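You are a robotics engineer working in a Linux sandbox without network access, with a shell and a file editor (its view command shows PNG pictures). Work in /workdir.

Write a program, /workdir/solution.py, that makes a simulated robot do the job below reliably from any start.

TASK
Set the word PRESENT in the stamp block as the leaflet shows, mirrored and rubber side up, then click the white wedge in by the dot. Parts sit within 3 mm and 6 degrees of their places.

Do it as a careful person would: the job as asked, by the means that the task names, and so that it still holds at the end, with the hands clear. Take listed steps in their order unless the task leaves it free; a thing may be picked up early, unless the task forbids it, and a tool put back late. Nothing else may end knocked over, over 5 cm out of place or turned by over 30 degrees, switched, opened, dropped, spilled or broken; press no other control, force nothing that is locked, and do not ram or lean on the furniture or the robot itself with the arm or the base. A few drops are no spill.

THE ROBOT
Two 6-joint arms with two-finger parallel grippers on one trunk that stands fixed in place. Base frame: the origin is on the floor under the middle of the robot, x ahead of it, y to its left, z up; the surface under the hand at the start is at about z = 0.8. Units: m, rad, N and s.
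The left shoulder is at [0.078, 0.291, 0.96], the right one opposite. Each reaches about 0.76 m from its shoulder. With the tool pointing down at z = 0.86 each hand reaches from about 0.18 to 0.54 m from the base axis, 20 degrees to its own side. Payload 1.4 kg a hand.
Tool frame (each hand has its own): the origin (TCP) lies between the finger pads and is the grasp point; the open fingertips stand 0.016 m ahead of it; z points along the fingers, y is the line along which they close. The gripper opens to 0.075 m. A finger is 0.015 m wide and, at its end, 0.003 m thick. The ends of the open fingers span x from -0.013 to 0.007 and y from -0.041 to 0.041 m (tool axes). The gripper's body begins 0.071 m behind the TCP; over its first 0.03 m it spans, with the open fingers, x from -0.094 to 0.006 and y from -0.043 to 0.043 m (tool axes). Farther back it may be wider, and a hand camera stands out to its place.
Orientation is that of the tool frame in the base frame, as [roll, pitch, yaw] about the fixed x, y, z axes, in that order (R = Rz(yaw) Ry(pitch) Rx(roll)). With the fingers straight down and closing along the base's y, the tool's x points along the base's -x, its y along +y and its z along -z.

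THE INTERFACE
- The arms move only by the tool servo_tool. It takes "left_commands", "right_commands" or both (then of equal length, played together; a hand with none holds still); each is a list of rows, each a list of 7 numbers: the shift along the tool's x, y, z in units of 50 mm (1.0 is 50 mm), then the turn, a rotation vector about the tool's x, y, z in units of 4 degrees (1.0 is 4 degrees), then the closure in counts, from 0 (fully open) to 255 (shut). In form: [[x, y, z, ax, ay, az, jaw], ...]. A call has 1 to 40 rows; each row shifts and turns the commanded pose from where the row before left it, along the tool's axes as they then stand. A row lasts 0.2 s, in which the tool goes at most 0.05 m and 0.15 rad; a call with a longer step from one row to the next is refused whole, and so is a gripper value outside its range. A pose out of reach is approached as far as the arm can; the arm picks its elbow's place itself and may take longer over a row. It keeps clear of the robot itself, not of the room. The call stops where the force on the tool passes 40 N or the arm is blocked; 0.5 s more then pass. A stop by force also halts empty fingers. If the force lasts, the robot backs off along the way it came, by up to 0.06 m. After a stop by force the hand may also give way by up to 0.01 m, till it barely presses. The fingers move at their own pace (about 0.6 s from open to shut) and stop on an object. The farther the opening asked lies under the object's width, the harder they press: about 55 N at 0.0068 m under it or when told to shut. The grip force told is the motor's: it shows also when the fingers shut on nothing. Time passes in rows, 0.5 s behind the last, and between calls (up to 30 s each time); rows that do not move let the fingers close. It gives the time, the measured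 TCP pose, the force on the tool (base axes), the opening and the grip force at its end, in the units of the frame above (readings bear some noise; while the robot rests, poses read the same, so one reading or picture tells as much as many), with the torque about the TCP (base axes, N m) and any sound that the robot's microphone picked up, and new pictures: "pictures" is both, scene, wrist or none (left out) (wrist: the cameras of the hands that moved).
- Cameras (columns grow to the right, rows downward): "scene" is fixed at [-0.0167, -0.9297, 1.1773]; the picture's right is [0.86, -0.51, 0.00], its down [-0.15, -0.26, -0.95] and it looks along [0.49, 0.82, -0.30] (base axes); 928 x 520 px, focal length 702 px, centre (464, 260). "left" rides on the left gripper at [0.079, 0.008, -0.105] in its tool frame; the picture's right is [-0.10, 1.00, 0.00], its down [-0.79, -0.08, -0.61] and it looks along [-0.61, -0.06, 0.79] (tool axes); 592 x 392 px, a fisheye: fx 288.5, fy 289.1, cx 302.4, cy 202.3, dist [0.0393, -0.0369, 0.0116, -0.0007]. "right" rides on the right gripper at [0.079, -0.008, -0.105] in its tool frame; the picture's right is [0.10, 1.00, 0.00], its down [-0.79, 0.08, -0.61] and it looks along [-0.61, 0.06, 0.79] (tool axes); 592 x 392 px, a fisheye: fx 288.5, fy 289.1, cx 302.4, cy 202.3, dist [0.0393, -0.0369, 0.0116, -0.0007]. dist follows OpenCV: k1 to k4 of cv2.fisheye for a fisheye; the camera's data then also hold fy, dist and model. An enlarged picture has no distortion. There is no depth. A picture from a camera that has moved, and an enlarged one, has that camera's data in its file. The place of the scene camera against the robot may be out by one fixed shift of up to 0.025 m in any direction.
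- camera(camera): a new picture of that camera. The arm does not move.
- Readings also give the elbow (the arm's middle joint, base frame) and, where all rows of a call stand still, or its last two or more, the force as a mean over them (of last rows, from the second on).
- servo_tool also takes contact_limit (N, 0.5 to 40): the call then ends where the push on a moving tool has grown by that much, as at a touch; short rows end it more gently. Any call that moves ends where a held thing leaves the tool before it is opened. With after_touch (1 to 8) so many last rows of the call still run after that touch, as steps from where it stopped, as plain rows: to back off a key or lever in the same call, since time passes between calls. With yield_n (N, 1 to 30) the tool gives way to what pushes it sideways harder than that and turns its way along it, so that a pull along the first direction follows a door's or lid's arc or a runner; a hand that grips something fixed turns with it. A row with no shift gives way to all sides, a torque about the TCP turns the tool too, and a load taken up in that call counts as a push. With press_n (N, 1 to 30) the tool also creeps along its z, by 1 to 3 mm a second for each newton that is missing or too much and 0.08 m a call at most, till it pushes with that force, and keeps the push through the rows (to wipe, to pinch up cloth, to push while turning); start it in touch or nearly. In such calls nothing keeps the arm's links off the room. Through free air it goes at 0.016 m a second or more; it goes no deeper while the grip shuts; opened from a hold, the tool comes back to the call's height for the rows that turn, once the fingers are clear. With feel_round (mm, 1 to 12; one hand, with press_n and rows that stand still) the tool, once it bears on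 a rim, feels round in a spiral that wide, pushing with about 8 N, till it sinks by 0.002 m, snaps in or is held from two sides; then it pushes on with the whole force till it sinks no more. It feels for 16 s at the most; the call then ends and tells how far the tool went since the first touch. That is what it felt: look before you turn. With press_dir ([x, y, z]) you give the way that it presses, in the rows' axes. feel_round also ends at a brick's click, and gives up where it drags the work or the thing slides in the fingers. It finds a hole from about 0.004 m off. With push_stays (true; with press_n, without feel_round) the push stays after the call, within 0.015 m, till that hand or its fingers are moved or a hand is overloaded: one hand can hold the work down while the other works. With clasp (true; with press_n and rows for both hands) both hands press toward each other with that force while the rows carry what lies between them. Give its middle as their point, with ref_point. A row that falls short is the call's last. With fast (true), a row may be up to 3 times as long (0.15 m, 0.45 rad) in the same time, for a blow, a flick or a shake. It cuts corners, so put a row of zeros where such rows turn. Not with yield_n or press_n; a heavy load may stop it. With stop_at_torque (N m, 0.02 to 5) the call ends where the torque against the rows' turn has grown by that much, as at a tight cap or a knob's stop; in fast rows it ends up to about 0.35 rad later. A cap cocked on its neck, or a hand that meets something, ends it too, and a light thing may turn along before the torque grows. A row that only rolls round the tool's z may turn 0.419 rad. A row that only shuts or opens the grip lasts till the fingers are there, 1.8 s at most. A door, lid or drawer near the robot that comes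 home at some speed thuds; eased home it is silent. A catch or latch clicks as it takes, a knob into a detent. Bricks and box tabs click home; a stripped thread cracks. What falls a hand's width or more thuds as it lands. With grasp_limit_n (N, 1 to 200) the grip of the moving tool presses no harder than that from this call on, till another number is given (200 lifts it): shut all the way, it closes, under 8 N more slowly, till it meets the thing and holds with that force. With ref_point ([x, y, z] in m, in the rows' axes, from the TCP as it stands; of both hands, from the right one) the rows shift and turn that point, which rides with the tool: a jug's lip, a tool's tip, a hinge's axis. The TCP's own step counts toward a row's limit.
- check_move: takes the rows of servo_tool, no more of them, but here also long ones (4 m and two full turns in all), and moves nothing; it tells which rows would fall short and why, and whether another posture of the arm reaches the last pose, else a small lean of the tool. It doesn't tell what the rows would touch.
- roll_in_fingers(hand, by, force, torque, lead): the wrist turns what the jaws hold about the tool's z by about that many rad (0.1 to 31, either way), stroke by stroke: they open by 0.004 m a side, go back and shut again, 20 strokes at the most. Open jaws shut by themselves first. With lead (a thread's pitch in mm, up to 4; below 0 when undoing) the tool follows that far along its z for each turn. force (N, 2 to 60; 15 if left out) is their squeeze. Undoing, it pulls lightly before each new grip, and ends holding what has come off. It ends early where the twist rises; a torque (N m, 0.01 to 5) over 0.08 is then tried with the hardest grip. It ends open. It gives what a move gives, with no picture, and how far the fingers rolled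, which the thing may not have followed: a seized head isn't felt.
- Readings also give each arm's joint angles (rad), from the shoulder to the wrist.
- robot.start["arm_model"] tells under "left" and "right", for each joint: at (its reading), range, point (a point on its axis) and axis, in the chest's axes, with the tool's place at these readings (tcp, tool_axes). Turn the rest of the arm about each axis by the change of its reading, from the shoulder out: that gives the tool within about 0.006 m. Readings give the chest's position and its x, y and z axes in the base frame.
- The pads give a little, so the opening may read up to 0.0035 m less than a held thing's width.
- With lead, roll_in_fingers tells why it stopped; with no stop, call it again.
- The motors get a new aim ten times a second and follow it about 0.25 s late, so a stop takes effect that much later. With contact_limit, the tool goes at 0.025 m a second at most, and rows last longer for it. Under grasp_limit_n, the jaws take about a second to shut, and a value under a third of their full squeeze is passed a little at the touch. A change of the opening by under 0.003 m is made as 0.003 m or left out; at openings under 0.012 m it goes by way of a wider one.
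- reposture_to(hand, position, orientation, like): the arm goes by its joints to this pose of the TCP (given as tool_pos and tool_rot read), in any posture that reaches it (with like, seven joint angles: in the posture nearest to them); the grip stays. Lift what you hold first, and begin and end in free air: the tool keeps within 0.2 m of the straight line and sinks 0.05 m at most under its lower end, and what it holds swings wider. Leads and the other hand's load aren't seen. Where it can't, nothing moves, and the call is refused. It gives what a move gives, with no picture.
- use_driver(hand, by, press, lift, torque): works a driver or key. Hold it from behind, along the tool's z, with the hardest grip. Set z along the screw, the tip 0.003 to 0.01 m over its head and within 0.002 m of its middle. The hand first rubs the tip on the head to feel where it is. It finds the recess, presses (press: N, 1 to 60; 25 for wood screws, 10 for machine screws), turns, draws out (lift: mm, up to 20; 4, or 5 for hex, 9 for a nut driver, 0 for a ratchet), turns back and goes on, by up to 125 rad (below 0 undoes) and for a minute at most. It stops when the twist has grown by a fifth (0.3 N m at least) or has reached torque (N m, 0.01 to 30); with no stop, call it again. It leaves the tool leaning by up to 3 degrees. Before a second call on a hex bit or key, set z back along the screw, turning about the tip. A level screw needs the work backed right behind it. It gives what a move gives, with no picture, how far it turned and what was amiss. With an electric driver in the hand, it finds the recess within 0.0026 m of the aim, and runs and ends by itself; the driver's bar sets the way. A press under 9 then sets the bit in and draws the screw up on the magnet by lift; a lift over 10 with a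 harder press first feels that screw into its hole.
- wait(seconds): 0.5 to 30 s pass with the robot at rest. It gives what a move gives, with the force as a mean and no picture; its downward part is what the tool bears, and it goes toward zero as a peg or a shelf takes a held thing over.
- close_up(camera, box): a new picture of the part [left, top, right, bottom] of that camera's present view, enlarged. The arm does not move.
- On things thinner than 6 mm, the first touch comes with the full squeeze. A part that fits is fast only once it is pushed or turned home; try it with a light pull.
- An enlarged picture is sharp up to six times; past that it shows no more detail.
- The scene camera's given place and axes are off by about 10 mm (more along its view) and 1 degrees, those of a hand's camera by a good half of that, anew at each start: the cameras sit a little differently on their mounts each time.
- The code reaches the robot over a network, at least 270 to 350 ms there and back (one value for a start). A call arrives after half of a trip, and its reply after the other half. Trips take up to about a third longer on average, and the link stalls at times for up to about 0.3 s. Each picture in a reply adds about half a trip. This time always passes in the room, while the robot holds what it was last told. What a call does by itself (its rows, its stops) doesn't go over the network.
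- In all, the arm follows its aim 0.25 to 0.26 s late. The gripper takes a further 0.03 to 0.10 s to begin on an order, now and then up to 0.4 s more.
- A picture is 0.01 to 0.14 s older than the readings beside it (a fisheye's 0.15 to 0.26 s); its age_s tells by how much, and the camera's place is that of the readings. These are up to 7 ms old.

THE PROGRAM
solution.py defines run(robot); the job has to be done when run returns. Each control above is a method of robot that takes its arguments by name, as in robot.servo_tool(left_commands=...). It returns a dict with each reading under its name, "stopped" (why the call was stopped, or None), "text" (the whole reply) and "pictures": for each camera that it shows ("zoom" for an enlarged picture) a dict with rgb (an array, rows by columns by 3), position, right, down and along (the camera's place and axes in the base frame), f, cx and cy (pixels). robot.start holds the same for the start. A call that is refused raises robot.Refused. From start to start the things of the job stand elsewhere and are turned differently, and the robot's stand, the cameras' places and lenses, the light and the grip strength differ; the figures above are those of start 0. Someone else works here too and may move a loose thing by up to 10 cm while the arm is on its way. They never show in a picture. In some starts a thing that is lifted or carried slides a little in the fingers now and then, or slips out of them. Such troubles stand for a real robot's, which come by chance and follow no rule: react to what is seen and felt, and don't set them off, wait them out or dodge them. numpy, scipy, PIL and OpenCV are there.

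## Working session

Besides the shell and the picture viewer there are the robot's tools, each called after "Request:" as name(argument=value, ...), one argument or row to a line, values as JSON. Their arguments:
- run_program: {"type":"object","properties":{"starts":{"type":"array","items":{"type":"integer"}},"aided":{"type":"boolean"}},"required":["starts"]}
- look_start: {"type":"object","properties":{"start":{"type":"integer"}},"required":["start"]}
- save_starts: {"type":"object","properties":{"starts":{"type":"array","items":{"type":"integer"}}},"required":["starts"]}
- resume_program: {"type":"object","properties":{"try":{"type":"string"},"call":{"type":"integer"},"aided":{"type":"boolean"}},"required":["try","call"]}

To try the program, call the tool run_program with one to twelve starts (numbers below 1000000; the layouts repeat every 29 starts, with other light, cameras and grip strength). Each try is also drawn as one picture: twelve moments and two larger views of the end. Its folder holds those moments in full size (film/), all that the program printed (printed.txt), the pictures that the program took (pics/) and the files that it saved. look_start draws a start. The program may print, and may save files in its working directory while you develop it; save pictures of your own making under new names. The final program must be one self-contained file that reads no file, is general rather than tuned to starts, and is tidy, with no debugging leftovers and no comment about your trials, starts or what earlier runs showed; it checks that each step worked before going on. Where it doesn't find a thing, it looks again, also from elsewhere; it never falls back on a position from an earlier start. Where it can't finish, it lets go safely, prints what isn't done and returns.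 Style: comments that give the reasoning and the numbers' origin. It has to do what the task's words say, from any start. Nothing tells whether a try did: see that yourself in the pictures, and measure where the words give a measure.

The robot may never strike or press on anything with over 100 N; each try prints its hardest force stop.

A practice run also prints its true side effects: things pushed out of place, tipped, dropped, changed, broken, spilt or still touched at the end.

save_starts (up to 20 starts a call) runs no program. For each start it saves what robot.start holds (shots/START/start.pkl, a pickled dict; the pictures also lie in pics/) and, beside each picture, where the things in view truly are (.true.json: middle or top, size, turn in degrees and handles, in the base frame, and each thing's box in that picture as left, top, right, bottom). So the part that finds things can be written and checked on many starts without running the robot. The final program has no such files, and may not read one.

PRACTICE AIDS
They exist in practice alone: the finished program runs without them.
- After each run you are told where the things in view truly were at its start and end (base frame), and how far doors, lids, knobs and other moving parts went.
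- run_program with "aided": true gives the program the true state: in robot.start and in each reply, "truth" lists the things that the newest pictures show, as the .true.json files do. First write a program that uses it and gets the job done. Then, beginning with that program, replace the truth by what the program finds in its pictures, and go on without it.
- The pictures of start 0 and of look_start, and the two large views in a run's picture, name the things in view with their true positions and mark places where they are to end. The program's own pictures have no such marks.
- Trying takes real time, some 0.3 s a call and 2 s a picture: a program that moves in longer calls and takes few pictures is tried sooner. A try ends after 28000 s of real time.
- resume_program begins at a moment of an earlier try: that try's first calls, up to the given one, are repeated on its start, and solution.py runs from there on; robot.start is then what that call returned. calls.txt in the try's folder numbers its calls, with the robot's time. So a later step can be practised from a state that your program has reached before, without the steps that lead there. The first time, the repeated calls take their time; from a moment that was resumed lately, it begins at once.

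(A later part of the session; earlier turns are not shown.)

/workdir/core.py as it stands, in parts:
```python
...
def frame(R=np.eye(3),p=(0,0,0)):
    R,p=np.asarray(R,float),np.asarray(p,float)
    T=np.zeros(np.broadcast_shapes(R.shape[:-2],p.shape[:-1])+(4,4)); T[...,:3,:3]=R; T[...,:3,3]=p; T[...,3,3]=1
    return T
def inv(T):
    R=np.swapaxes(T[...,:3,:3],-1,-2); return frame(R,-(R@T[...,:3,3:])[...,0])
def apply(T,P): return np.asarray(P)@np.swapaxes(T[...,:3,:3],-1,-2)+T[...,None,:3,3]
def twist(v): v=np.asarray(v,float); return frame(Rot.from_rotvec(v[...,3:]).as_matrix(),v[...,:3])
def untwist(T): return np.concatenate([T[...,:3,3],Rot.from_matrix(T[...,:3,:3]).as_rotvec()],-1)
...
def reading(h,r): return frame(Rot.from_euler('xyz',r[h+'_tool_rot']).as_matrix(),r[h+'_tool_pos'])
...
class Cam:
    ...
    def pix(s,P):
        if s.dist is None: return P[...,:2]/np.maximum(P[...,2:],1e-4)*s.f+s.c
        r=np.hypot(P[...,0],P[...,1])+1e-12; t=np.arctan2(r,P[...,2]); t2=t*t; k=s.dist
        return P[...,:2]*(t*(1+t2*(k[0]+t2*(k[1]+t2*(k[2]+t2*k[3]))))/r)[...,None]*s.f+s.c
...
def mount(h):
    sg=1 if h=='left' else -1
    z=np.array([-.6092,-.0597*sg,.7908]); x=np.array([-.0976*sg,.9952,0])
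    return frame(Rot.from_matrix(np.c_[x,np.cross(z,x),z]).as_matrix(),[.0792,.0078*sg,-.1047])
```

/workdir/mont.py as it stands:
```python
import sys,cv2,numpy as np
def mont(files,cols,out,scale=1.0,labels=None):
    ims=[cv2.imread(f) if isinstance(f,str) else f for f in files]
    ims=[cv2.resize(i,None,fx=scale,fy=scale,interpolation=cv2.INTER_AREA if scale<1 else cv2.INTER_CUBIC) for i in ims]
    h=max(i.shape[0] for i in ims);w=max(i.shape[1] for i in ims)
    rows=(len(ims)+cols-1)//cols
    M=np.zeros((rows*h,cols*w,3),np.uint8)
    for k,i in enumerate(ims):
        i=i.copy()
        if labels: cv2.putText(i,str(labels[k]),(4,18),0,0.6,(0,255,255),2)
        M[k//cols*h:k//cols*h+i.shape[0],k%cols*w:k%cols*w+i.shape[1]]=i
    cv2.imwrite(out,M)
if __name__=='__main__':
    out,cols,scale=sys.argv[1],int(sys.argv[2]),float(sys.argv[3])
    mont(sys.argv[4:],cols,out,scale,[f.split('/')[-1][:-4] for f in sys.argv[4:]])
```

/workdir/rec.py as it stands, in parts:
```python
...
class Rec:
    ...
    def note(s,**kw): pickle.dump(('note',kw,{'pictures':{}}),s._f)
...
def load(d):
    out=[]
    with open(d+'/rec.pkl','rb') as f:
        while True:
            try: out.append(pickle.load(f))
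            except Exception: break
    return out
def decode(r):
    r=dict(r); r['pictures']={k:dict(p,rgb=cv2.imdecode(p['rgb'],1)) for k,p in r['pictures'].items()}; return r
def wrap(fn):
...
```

```bash
cd /workdir
python3 - <<'E'
import rec,numpy as np,cv2
from mont import mont
ims=[];lab=[]
for s in (0,1,2,3,7,11,17):
    L=rec.load(f'runs/007_start{s}')
    for i,(n,kw,r) in enumerate(L):
        if n=='note' and ('wedge' in kw['part']['name'] or kw['part']['tilt']):
            ims.append(rec.decode(L[i+1][2])['pictures']['zoom']['rgb'][:,:,::-1]); lab.append(f"{s} {kw['part']['name'][:5]} {kw['part']['tilt']}")
print(len(ims),{i.shape for i in ims})
mont(ims,7,'m1.png',0.45,lab)
E
```

```text
14 {(592, 592, 3)}
```

View /workdir/m1.png

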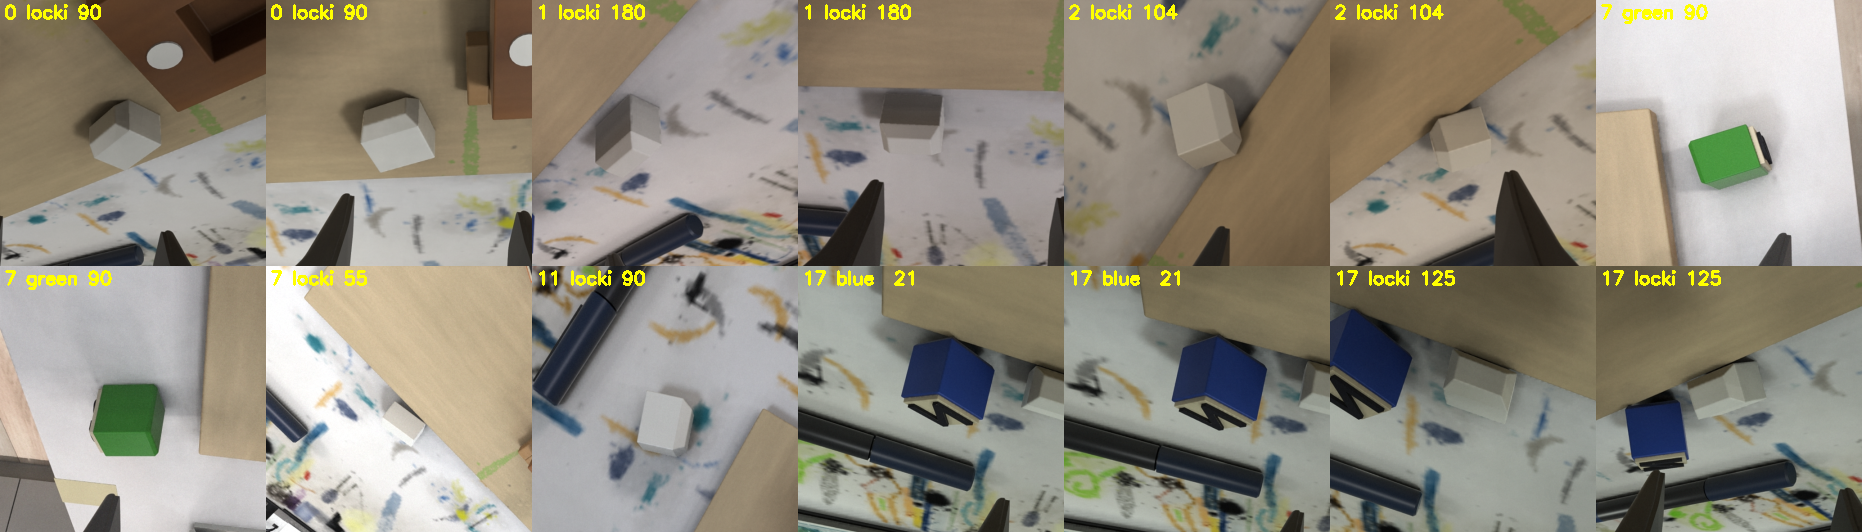

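```bash
cd /workdir; cat > data.py <<'E'
import rec,numpy as np,json
from core import *
STARTS=(0,1,2,3,7,11,17)
def truth(s):
    TR={}
    for c in ['scene','left','right']:
        for t in json.load(open(f'/workdir/shots/{s%29}/pics/000_{c}.true.json'))['things']: TR[(t['name'],tuple(t['centre']))]=t
    return list(TR.values())
def block(s):
    pur=[t for t in truth(s) if 'purple' in t['name']][0]['centre']; return np.array([pur[0]+.09,pur[1]-.19,.833])
def views(s,d=None):
    L=rec.load(d or f'/workdir/runs/007_start{s}'); last=L[0][2]; out=[]; part=None
    for i,(n,kw,r) in enumerate(L):
        if 'left_tool_pos' in r: last=r
        if n=='note': part=kw['part']
        if n in('camera','close_up'):
            p=rec.decode(r)['pictures']; p=p.get('zoom') or p[kw['camera']]
            out.append(dict(i=i,h=kw['camera'],p=p,r=last,zoom=n=='close_up',part=part,box=kw.get('box'))); part=None
    return out
E
python3 - <<'E'
from data import *
from mont import mont
ims=[];lab=[]
for s in (0,3,7,11,17):
    for v in views(s):
        if v['part'] and (s,v['part']['name'][:3]) in [(7,'gre'),(11,'loc'),(11,'blu'),(11,'gre'),(17,'blu'),(0,'loc'),(11,'tea'),(11,'yel'),(11,'red')]:
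            im=v['p']['rgb'][:,:,::-1]; ims.append(im[110:480,110:480]); lab.append(f"{s} {v['i']}")
mont(ims[:15],5,'m1.png',1,lab)
E
```

```text
(no output)
```

View /workdir/m1.png

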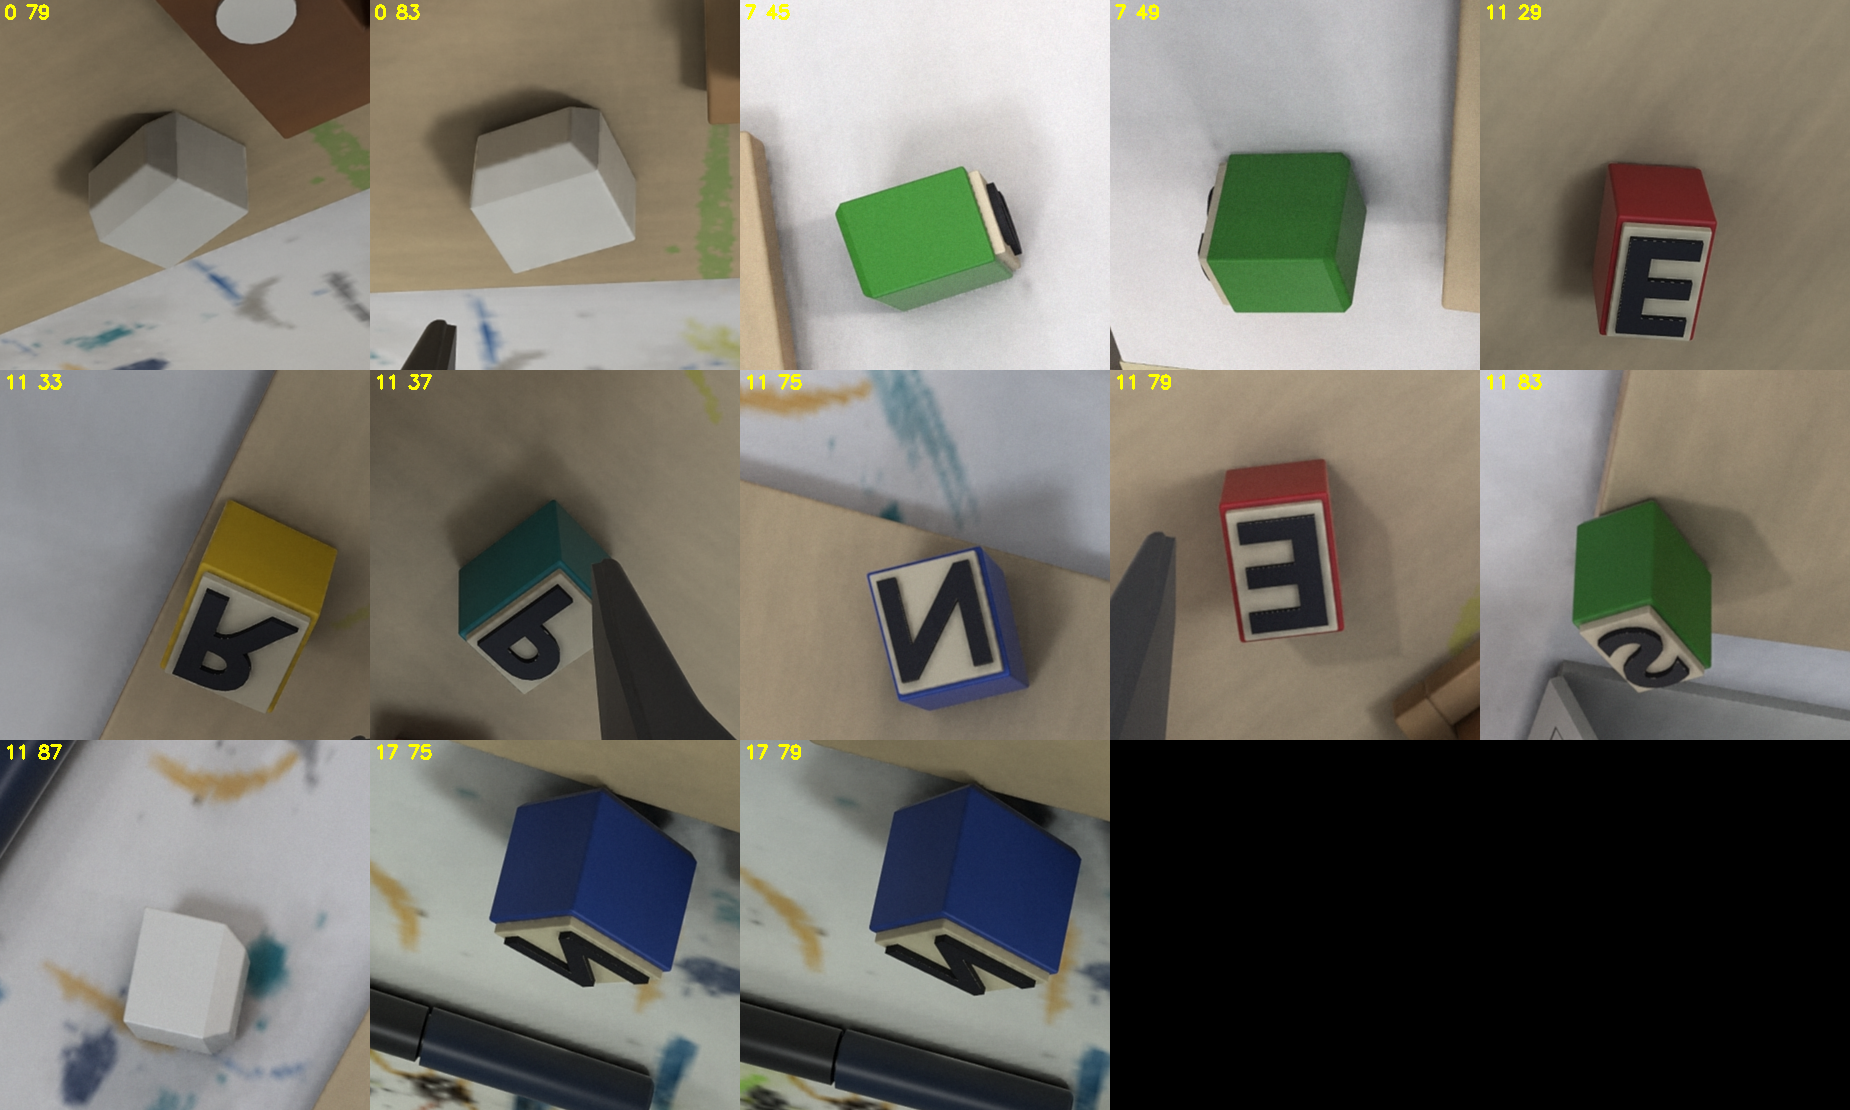

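```bash
cd /workdir; cat > vis.py <<'E'
from core import *
from scipy.spatial import ConvexHull
def corners(x,y,z): return np.array([[a,b,c] for a in x for b in y for c in z],float)
def planes(V):
    E=ConvexHull(V).equations; return E[np.unique(E.round(5),axis=0,return_index=True)[1]]
def hidden(eye,P,solids,eps=2e-4):
    out=np.zeros(len(P),bool)
    for E in solids:
        a=E[:,:3]@eye+E[:,3]+eps; b=P@E[:,:3].T+E[:,3]+eps
        t=a/np.where(np.abs(a-b)<1e-12,1e-12,a-b)
        out|=(np.where(a>b,t,0).max(1).clip(0)<np.where(a<=b,t,1).min(1).clip(None,1))
    return out
def moved(T,solids): return [E@inv(T) for E in solids]
def outline(V,step):
    V=np.asarray(V,float); P=[];D=[]
    for a,b in zip(V,np.roll(V,-1,0)):
        p,d=segment(a,b,step); P.append(p);D.append(d)
    return np.vstack(P),np.vstack(D)
def segment(a,b,step):
    a,b=np.array(a,float),np.array(b,float); L=np.linalg.norm(b-a); n=max(1,round(L/step))
    return a+(np.arange(n)[:,None]+.5)/n*(b-a),np.tile((b-a)/L,(n,1))
def rect(x0,x1,y0,y1,z): return [[x0,y0,z],[x1,y0,z],[x1,y1,z],[x0,y1,z]]
def sample(img,uv):
    uv=np.asarray(uv,np.float32); m=uv.reshape(-1,2); n=len(m); m=np.resize(m,(-(-max(n,1)//1024),1024,2))
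    out=cv2.remap(img,m,None,cv2.INTER_LINEAR,borderMode=cv2.BORDER_REPLICATE)
    return out.reshape((-1,)+img.shape[2:])[:n].reshape(uv.shape[:-1]+img.shape[2:])
def finger_solids(opening,grow=0):
    out=[]
    for s in (1,-1):
        o=opening/2
        for sec in ([(.016,.006,-.005,.003),(-.012,.007,-.028,.009)],[(-.012,.007,-.028,.009),(-.055,.007,-.065,.023),(-.07,.007,-.065,.023)],[(-.04,-.05,-.06,.02),(-.051,-.05,-.09,.022),(-.065,-.05,-.09,.022)]):
            V=np.array([[x,s*y,z] for z,x0,x1,th in sec for x in (x0,x1) for y in (o,o+th)])
            E=planes(V); E[:,3]-=grow; out.append(E)
    E=planes(corners((-.094,.006),(-.05,.05),(-.1,-.062))); E[:,3]-=grow
    return out+[E]
# fixture frame: origin middle of the block's top, axes as base
G=dict(sw=.0117,sy0=-.0685,sy1=.0685,sd=.011,dy=-.078,dr=.005,bx=-.03,by=0.,bz=-.024)
def fixture(G=G):
    sw,y0,y1,sd=G['sw'],G['sy0'],G['sy1'],G['sd']; bx,by,bz=G['bx'],G['by'],G['bz']
    a=np.arange(16)*np.pi/8
    parts=[('rim',outline(rect(-.025,.025,-.0875,.0875,0),.003)),('foot',outline(rect(-.025,.025,-.0875,.0875,-.024),.004)),
       ('slot',outline(rect(-sw,sw,y0,y1,0),.003)),('floor',outline(rect(-sw,sw,y0,y1,-sd),.005)),
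       ('dot',outline(np.c_[G['dr']*np.cos(a),G['dy']+G['dr']*np.sin(a),0*a+.0002],.01)),
       ('board',outline(rect(bx-.105,bx+.105,by-.23,by+.23,bz),.008)),('boardfoot',outline(rect(bx-.105,bx+.105,by-.23,by+.23,bz-.009),.012))]
    P=np.vstack([p[1][0] for p in parts]); D=np.vstack([p[1][1] for p in parts]); K=np.concatenate([[p[0]]*len(p[1][0]) for p in parts])
    S=[planes(corners(*b)) for b in [((-.025,-sw),(-.0875,.0875),(-.024,0)),((sw,.025),(-.0875,.0875),(-.024,0)),((-.025,.025),(-.0875,y0),(-.024,0)),((-.025,.025),(y1,.0875),(-.024,0)),((bx-.105,bx+.105),(by-.23,by+.23),(bz-.009,bz))]]
    S+=[planes(corners((sx*.008,sx*.033),(sy*.068,sy*.096),(-.024,-.016))) for sx in (1,-1) for sy in (1,-1)]
    return P,D,K,S
def logs(rgb): return np.log(rgb.astype(np.float32)+8)
def profile(img,u,n,s,along=(-1.5,0,1.5)):
    t=n[:,::-1]*[1,-1]
    return sample(img,u[:,None,None]+n[:,None,None]*s[None,:,None,None]+t[:,None,None]*np.array(along)[None,None,:,None]).mean(2)
def normals(cam,X,P,D):
    u=cam.pix(apply(X,P)); t=cam.pix(apply(X,P+D*1e-4))-u; t/=np.linalg.norm(t,axis=-1,keepdims=True)+1e-12
    return u,t[...,::-1]*[1,-1]
def peak(resp,s,spread):
    k=(resp*np.exp(-.5*(s/spread)**2))[:,1:-1].argmax(1)+1; i=np.arange(len(k))
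    for _ in range(2):
        k=np.clip(k+np.argmax([resp[i,k-1],resp[i,k],resp[i,k+1]],0)-1,1,len(s)-2)
    a,b,c=resp[i,k-1],resp[i,k],resp[i,k+1]
    return s[k]+(s[1]-s[0])*np.clip(.5*(a-c)/np.minimum(a-2*b+c,-1e-9),-.5,.5),np.where((b>=a)&(b>=c),b,0)
def inside(cam,u,pad):
    h,w=cam.rgb.shape[:2]; ok=(u>pad).all(-1)&(u<[w-1-pad,h-1-pad]).all(-1)
    return ok if cam.dist is None else ok&(np.linalg.norm(u-cam.c,axis=-1)<300-pad)
def irls(J,d,w,scale,info,b0):
    x=np.zeros(J.shape[1])
    for k in (4,2,1,1,1):
        ww=w/(1+((d-J@x)/(scale*k))**2)**2/scale**2
        H=J.T@(J*ww[:,None])+info; x=np.linalg.solve(H,J.T@(ww*d)+info@b0)
    return x,H
STEPS=twist(np.eye(6)*1e-5)
def fit_fixture(cam,X0,hand,model,sig=(.015,.08),coarse=True):
    """X: fixture->camera"""
    P,D,K,S=model; L=logs(cv2.GaussianBlur(cam.rgb,(0,0),.8)); X=X0
    warm=L[...,0]-L[...,2]; red=L[...,0]-L[...,1]; I=np.sqrt(cam.rgb.astype(np.float32)+4)
    info=np.diag(1/np.repeat(sig,3)**2)
    for reach in ((30,24,16,10) if coarse else ())+(6,4,3,3):
        eye=inv(X)[:3,3]; u,n=normals(cam,X,P,D)
        ok=inside(cam,u,4)&~hidden(eye,P,S)&~hidden(np.zeros(3),apply(X,P),hand)
        if reach>6:
            low=np.isin(K,['foot','boardfoot']); top=np.isin(K,['rim','board'])
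            ok&=low|(top&(np.einsum('ij,ij->i',np.cross(D,[0,0,1]),eye-P)<0))
            s=np.arange(-reach-5,reach+5.5); isb=np.isin(K,['board','boardfoot'])[ok]
            pr=np.where(isb[:,None],profile(warm,u[ok],n[ok],s).clip(-.1,.4),profile(red,u[ok],n[ok],s).clip(0,.45))
            c=np.cumsum(pr,1); resp=(2*c[:,5:-5]-c[:,:-10]-c[:,10:])/5*-1; s=s[5:-5]+.5
            d,st=peak(resp,s,reach); w=np.clip(st/.12,0,1)**2; scale=reach/6
        else:
            s=np.arange(-reach-1,reach+1.1,.5); pr=profile(I,u[ok],n[ok],s)
            resp=np.linalg.norm(pr[:,2:]-pr[:,:-2],axis=-1); d,st=peak(resp,s[1:-1],reach*.7); w=np.clip(st/.6,0,1)**2; scale=reach/4
        J=np.einsum('kij,ij->ik',cam.pix(apply(STEPS@X,P[ok]))-u[ok],n[ok])*1e5
        x,H=irls(J,d,w*.2,scale,info,untwist(X0@inv(X))); X=twist(x)@X
    r=d-J@x
    return X,H,dict(ok=ok,u=u[ok],n=n[ok],r=r,w=w,d=d,good=float(np.mean((np.abs(r)<1)&(w>.1))))
E
cat > t1.py <<'E'
from data import *; from vis import *; from mont import mont; import pickle,time
model=fixture(); out=[];ims=[];lab=[]
for s in STARTS:
    F=frame(p=block(s))
    for v in views(s):
        if v['zoom']: continue
        cam=Cam(v['p']); h=v['h']; C=reading(h,v['r'])@mount(h); X0=inv(C)@F
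        hand=moved(inv(mount(h)),finger_solids(v['r'][h+'_opening'],.006))
        t=time.time(); X,H,o=fit_fixture(cam,X0,hand,model); t=time.time()-t
        e=untwist(inv(C)@F@inv(X)); out.append(dict(s=s,i=v['i'],h=h,X=X,H=H,r=v['r'],o=o,F=F))
        if s in(0,7): print(s,v['i'],h,len(o['r']),'%.2f'%o['good'],(e[:3]*1e3).round(1),np.degrees(e[3:]).round(1),'%.2f'%t)
        im=cam.rgb[:,:,::-1].copy()
        for u,r in zip(o['u'],o['r']): cv2.circle(im,tuple(int(a) for a in u.round()),1,(0,255,0) if abs(r)<1 else (0,0,255),-1)
        ims.append(im);lab.append(f"{s} {v['i']} {o['good']:.2f}")
pickle.dump(out,open('fits.pkl','wb'))
g=np.array([o['o']['good'] for o in out]); print(np.sort(g).round(2))
k=np.argsort(g); k=list(k[:6])+list(k[[30,80,120]]); mont([ims[i] for i in k],3,'m1.png',1,[lab[i] for i in k])
E
rm m1.png; python3 t1.py
```

```text
0 6 left 186 0.96 [-2.8  2.  -0.2] [-0.7 -0.9 -0.6] 0.03
0 11 left 335 0.90 [-0.6  1.3 -1.1] [-0.5 -0.9 -0.5] 0.03
0 13 left 341 0.94 [ 1.   5.2 -0.9] [ 0.5 -1.4 -0.5] 0.03
0 15 left 445 0.85 [-0.8  1.5 -1.7] [-0.5 -1.1 -0.4] 0.04
0 17 left 392 0.90 [ 1.7  2.8 -0.3] [ 0.8 -0.8 -0.4] 0.04
0 19 left 453 0.87 [-1.5  1.4 -1.9] [-0.3 -0.9 -0.3] 0.04
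0 21 left 336 0.93 [1.4 5.5 0.1] [ 0.4 -1.1 -0.9] 0.03
0 23 left 363 0.93 [ 0.2  2.1 -1.5] [ 0.1 -0.9 -0.6] 0.03
0 25 left 436 0.88 [ 1.1  3.1 -0.1] [ 0.6 -0.8 -0.4] 0.04
0 27 left 119 0.91 [ 0.5  7.6 -2.2] [ 1.1 -1.2 -0.2] 0.03
0 31 left 312 0.98 [ 0.8  7.4 -1.2] [ 1.3 -0.7 -0.1] 0.04
0 35 left 228 0.89 [-2.5  1.7 -1.3] [-0.9 -0.6  0. ] 0.03
0 39 left 302 0.88 [ 2.9  4.1 -0.3] [ 0.5 -1.8 -0.9] 0.03
0 43 left 333 0.92 [-3.   1.5 -0.5] [-0.5  0.2  0.2] 0.04
0 48 right 317 0.94 [-4.6  0.2 -9.9] [-2.1 -0.7 -0.5] 0.04
0 53 right 362 0.95 [ 6.6 -1.9 -5.6] [-2.4 -0.8 -0.7] 0.04
0 55 right 343 0.90 [ 5.8 -0.4 -6.6] [-2.3 -0.8 -0.5] 0.04
0 57 right 416 0.88 [-0.4 -1.4 -9.3] [-2.   0.5  1.4] 0.04
0 59 right 287 0.89 [ 8.1  0.9 -5.2] [-1.9 -1.2 -1.4] 0.03
0 61 right 260 0.95 [ 4.2  8.  -1.8] [ 0.5 -1.  -1.9] 0.04
0 63 right 303 0.94 [ 6.3 -1.6 -6. ] [-2.3 -0.7 -0.7] 0.04
0 65 right 408 0.90 [ 4.8 -2.3 -6.9] [-2.6 -0.5  0. ] 0.04
0 67 right 311 0.90 [ 8.7  2.  -4.9] [-1.6 -1.3 -1.4] 0.03
0 69 right 376 0.86 [ -0.5   0.1 -10.4] [-2.   0.7  1.2] 0.04
0 73 right 164 0.90 [ 4.   1.1 -2.9] [-1.9 -1.3 -1.1] 0.03
0 77 right 291 0.87 [ -1.4   0.4 -11.5] [-1.6  1.   1.6] 0.04
0 81 right 414 0.91 [ 3.3 -2.5 -9. ] [-2.6  0.2  0.2] 0.04
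7 6 left 126 0.94 [ 4.2 -0.4 -8. ] [ 1.8 -3.6  1.6] 0.03
7 11 left 414 0.89 [16.  -4.8 -6.6] [ 3.4 -2.8  2.9] 0.04
7 14 right 112 0.88 [ 5.4  3.5 -0.8] [1.3 0.7 0. ] 0.03
7 19 right 315 0.92 [ 1.2 -2.8  1.5] [ 0.8  0.8 -0.1] 0.03
7 21 right 308 0.80 [ 3.3 -1.7  7.2] [ 0.1 -0.4 -1.4] 0.03
7 23 right 277 0.96 [ 2.3 -5.2  2.6] [0.2 1.4 0.1] 0.03
7 25 right 314 0.90 [ 2.3 -8.   2.4] [-0.8  1.3  0.2] 0.03
7 27 right 191 0.95 [ 2.8 -4.7  2.7] [0.2 1.2 0.1] 0.03
7 29 right 247 0.96 [ 0.4 -7.   2.1] [-0.5  1.3  0.1] 0.03
7 31 right 325 0.88 [-0.  -5.   3.1] [ 1.1  0.3 -1. ] 0.04
7 33 right 400 0.97 [ 1.9 -8.8  3.9] [-0.4  1.5 -0. ] 0.04
7 35 right 166 0.92 [ 1.3 -4.5  5.8] [-0.3  1.8 -0. ] 0.03
7 39 right 290 0.89 [ 1.  -1.2  5.8] [ 0.5 -0.1 -1.6] 0.03
7 43 right 168 0.93 [ 1.2 -4.3  3.3] [0.1 1.2 0.3] 0.03
7 47 right 80 0.94 [ 3.8 -3.8  3.2] [ 0.1  0.2 -1.6] 0.03
7 51 right 427 0.87 [-0.  -3.7  2.6] [ 1.1  0.7 -0.7] 0.04
7 55 right 345 0.94 [ 2.8 -2.3  3. ] [ 1.1  0.5 -1. ] 0.04
7 59 right 327 0.93 [ 3.1 -1.5  2.2] [ 0.9  0.7 -0.5] 0.03
7 63 right 334 0.95 [ 2.9 -0.8  3. ] [0.8 1.2 0.1] 0.03
7 67 right 451 0.85 [ 2.3 -3.3 -1.2] [ 1.4  0.7 -0.3] 0.04
[0.72 0.73 0.77 0.77 0.79 0.79 0.79 0.8  0.8  0.81 0.82 0.83 0.83 0.83 0.83 0.83 0.83 0.84 0.84 0.84 0.84 0.85 0.85 0.85 0.85 0.85 0.85 0.85 0.85 0.85 0.86 0.86 0.86
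 0.86 0.86 0.86 0.86 0.86 0.87 0.87 0.87 0.87 0.87 0.87 0.87 0.87 0.87 0.87 0.87 0.87 0.87 0.88 0.88 0.88 0.88 0.88 0.88 0.88 0.88 0.88 0.88 0.88 0.88 0.88 0.89 0.89
 0.89 0.89 0.89 0.89 0.89 0.89 0.89 0.89 0.89 0.89 0.89 0.89 0.89 0.89 0.89 0.89 0.9  0.9  0.9  0.9  0.9  0.9  0.9  0.9  0.9  0.9  0.9  0.9  0.9  0.91 0.91 0.91 0.91
 0.91 0.91 0.91 0.91 0.91 0.91 0.91 0.91 0.91 0.92 0.92 0.92 0.92 0.92 0.92 0.92 0.92 0.92 0.92 0.93 0.93 0.93 0.93 0.93 0.93 0.93 0.93 0.93 0.93 0.93 0.93 0.94 0.94
 0.94 0.94 0.94 0.94 0.94 0.94 0.94 0.94 0.94 0.94 0.95 0.95 0.95 0.95 0.95 0.95 0.95 0.95 0.95 0.95 0.95 0.95 0.95 0.95 0.95 0.96 0.96 0.96 0.96 0.96 0.96 0.96 0.97
 0.97 0.97 0.97 0.97 0.98 0.98 0.98 0.98 0.98 0.99 0.99]
```

View /workdir/m1.png

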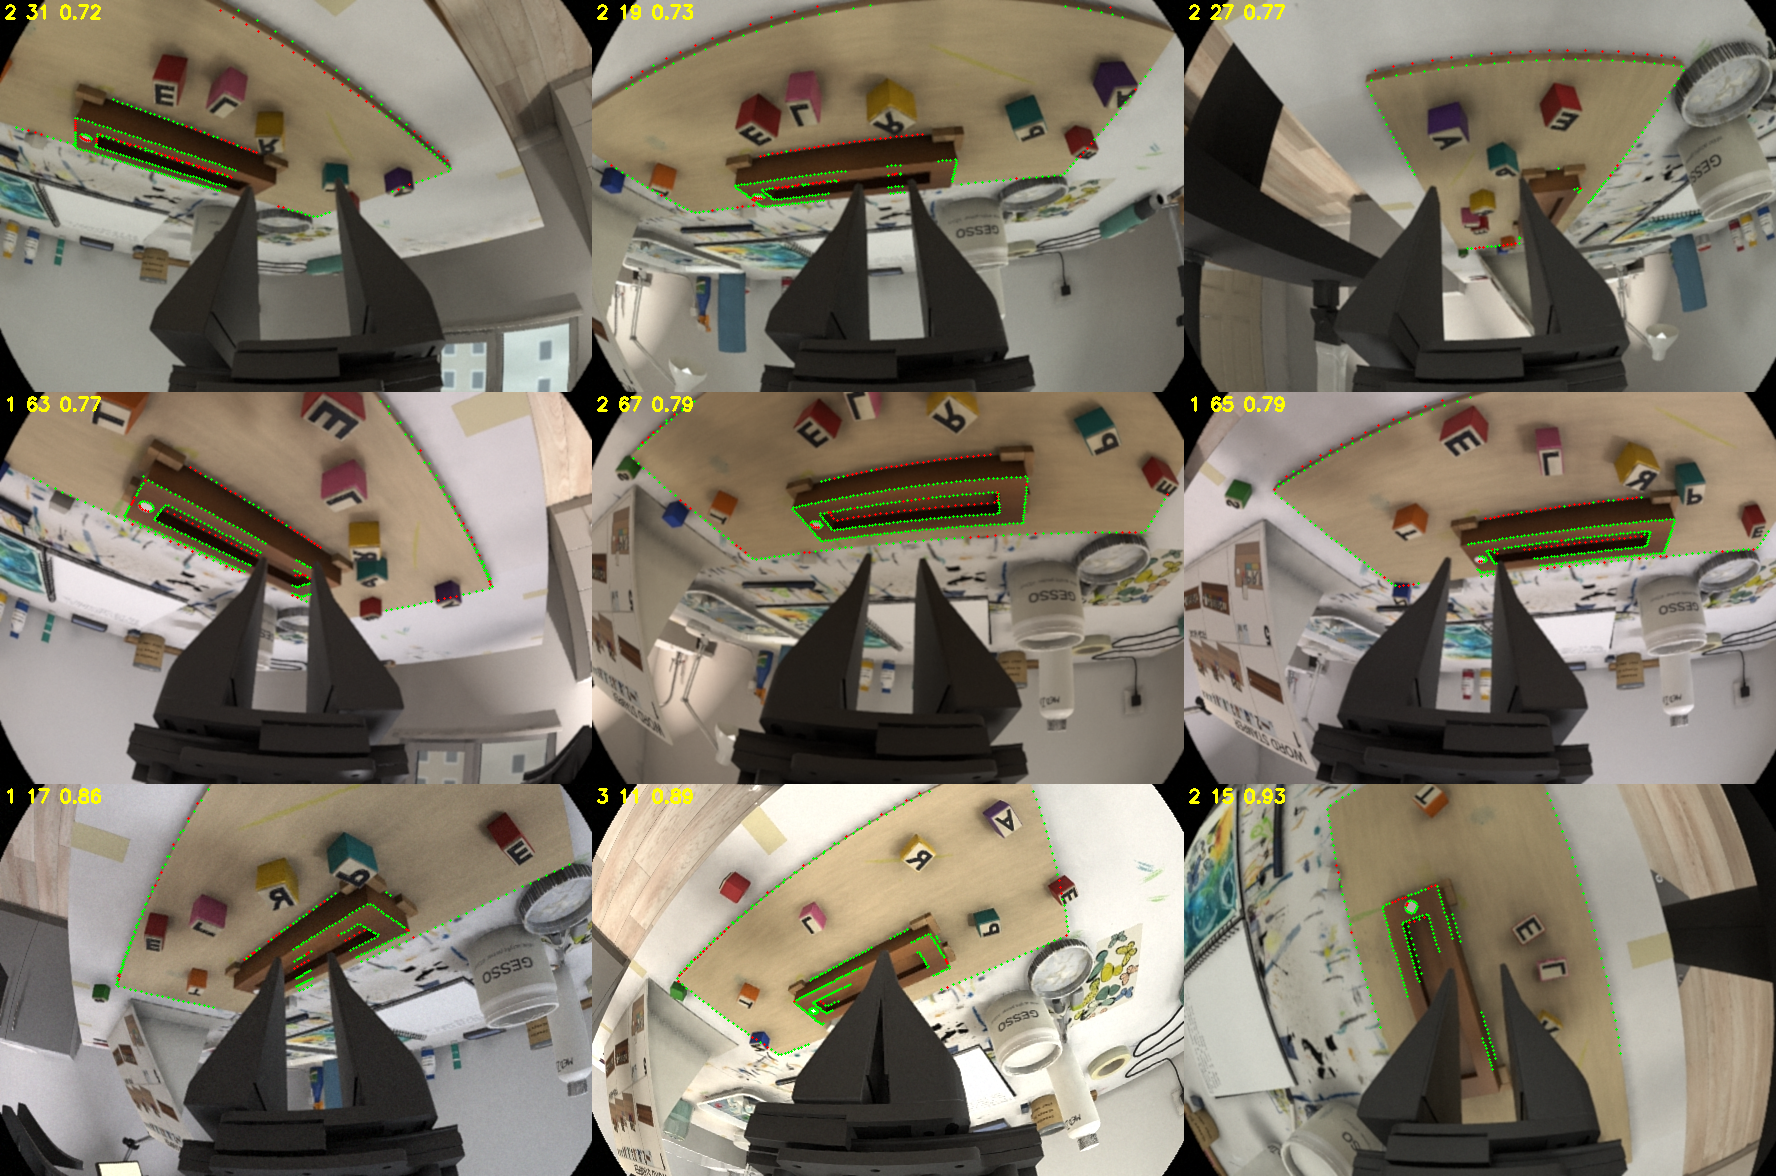

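```bash
cd /workdir; ls
```

```text
__pycache__
collect.py
core.py
data.py
dev.py
fits.pkl
k2.py
kin.py
m1.png
m2.png
m3.png
mont.py
pics
rec.py
runs
shots
solution.py
start0
t1.py
tab.py
vis.py
```

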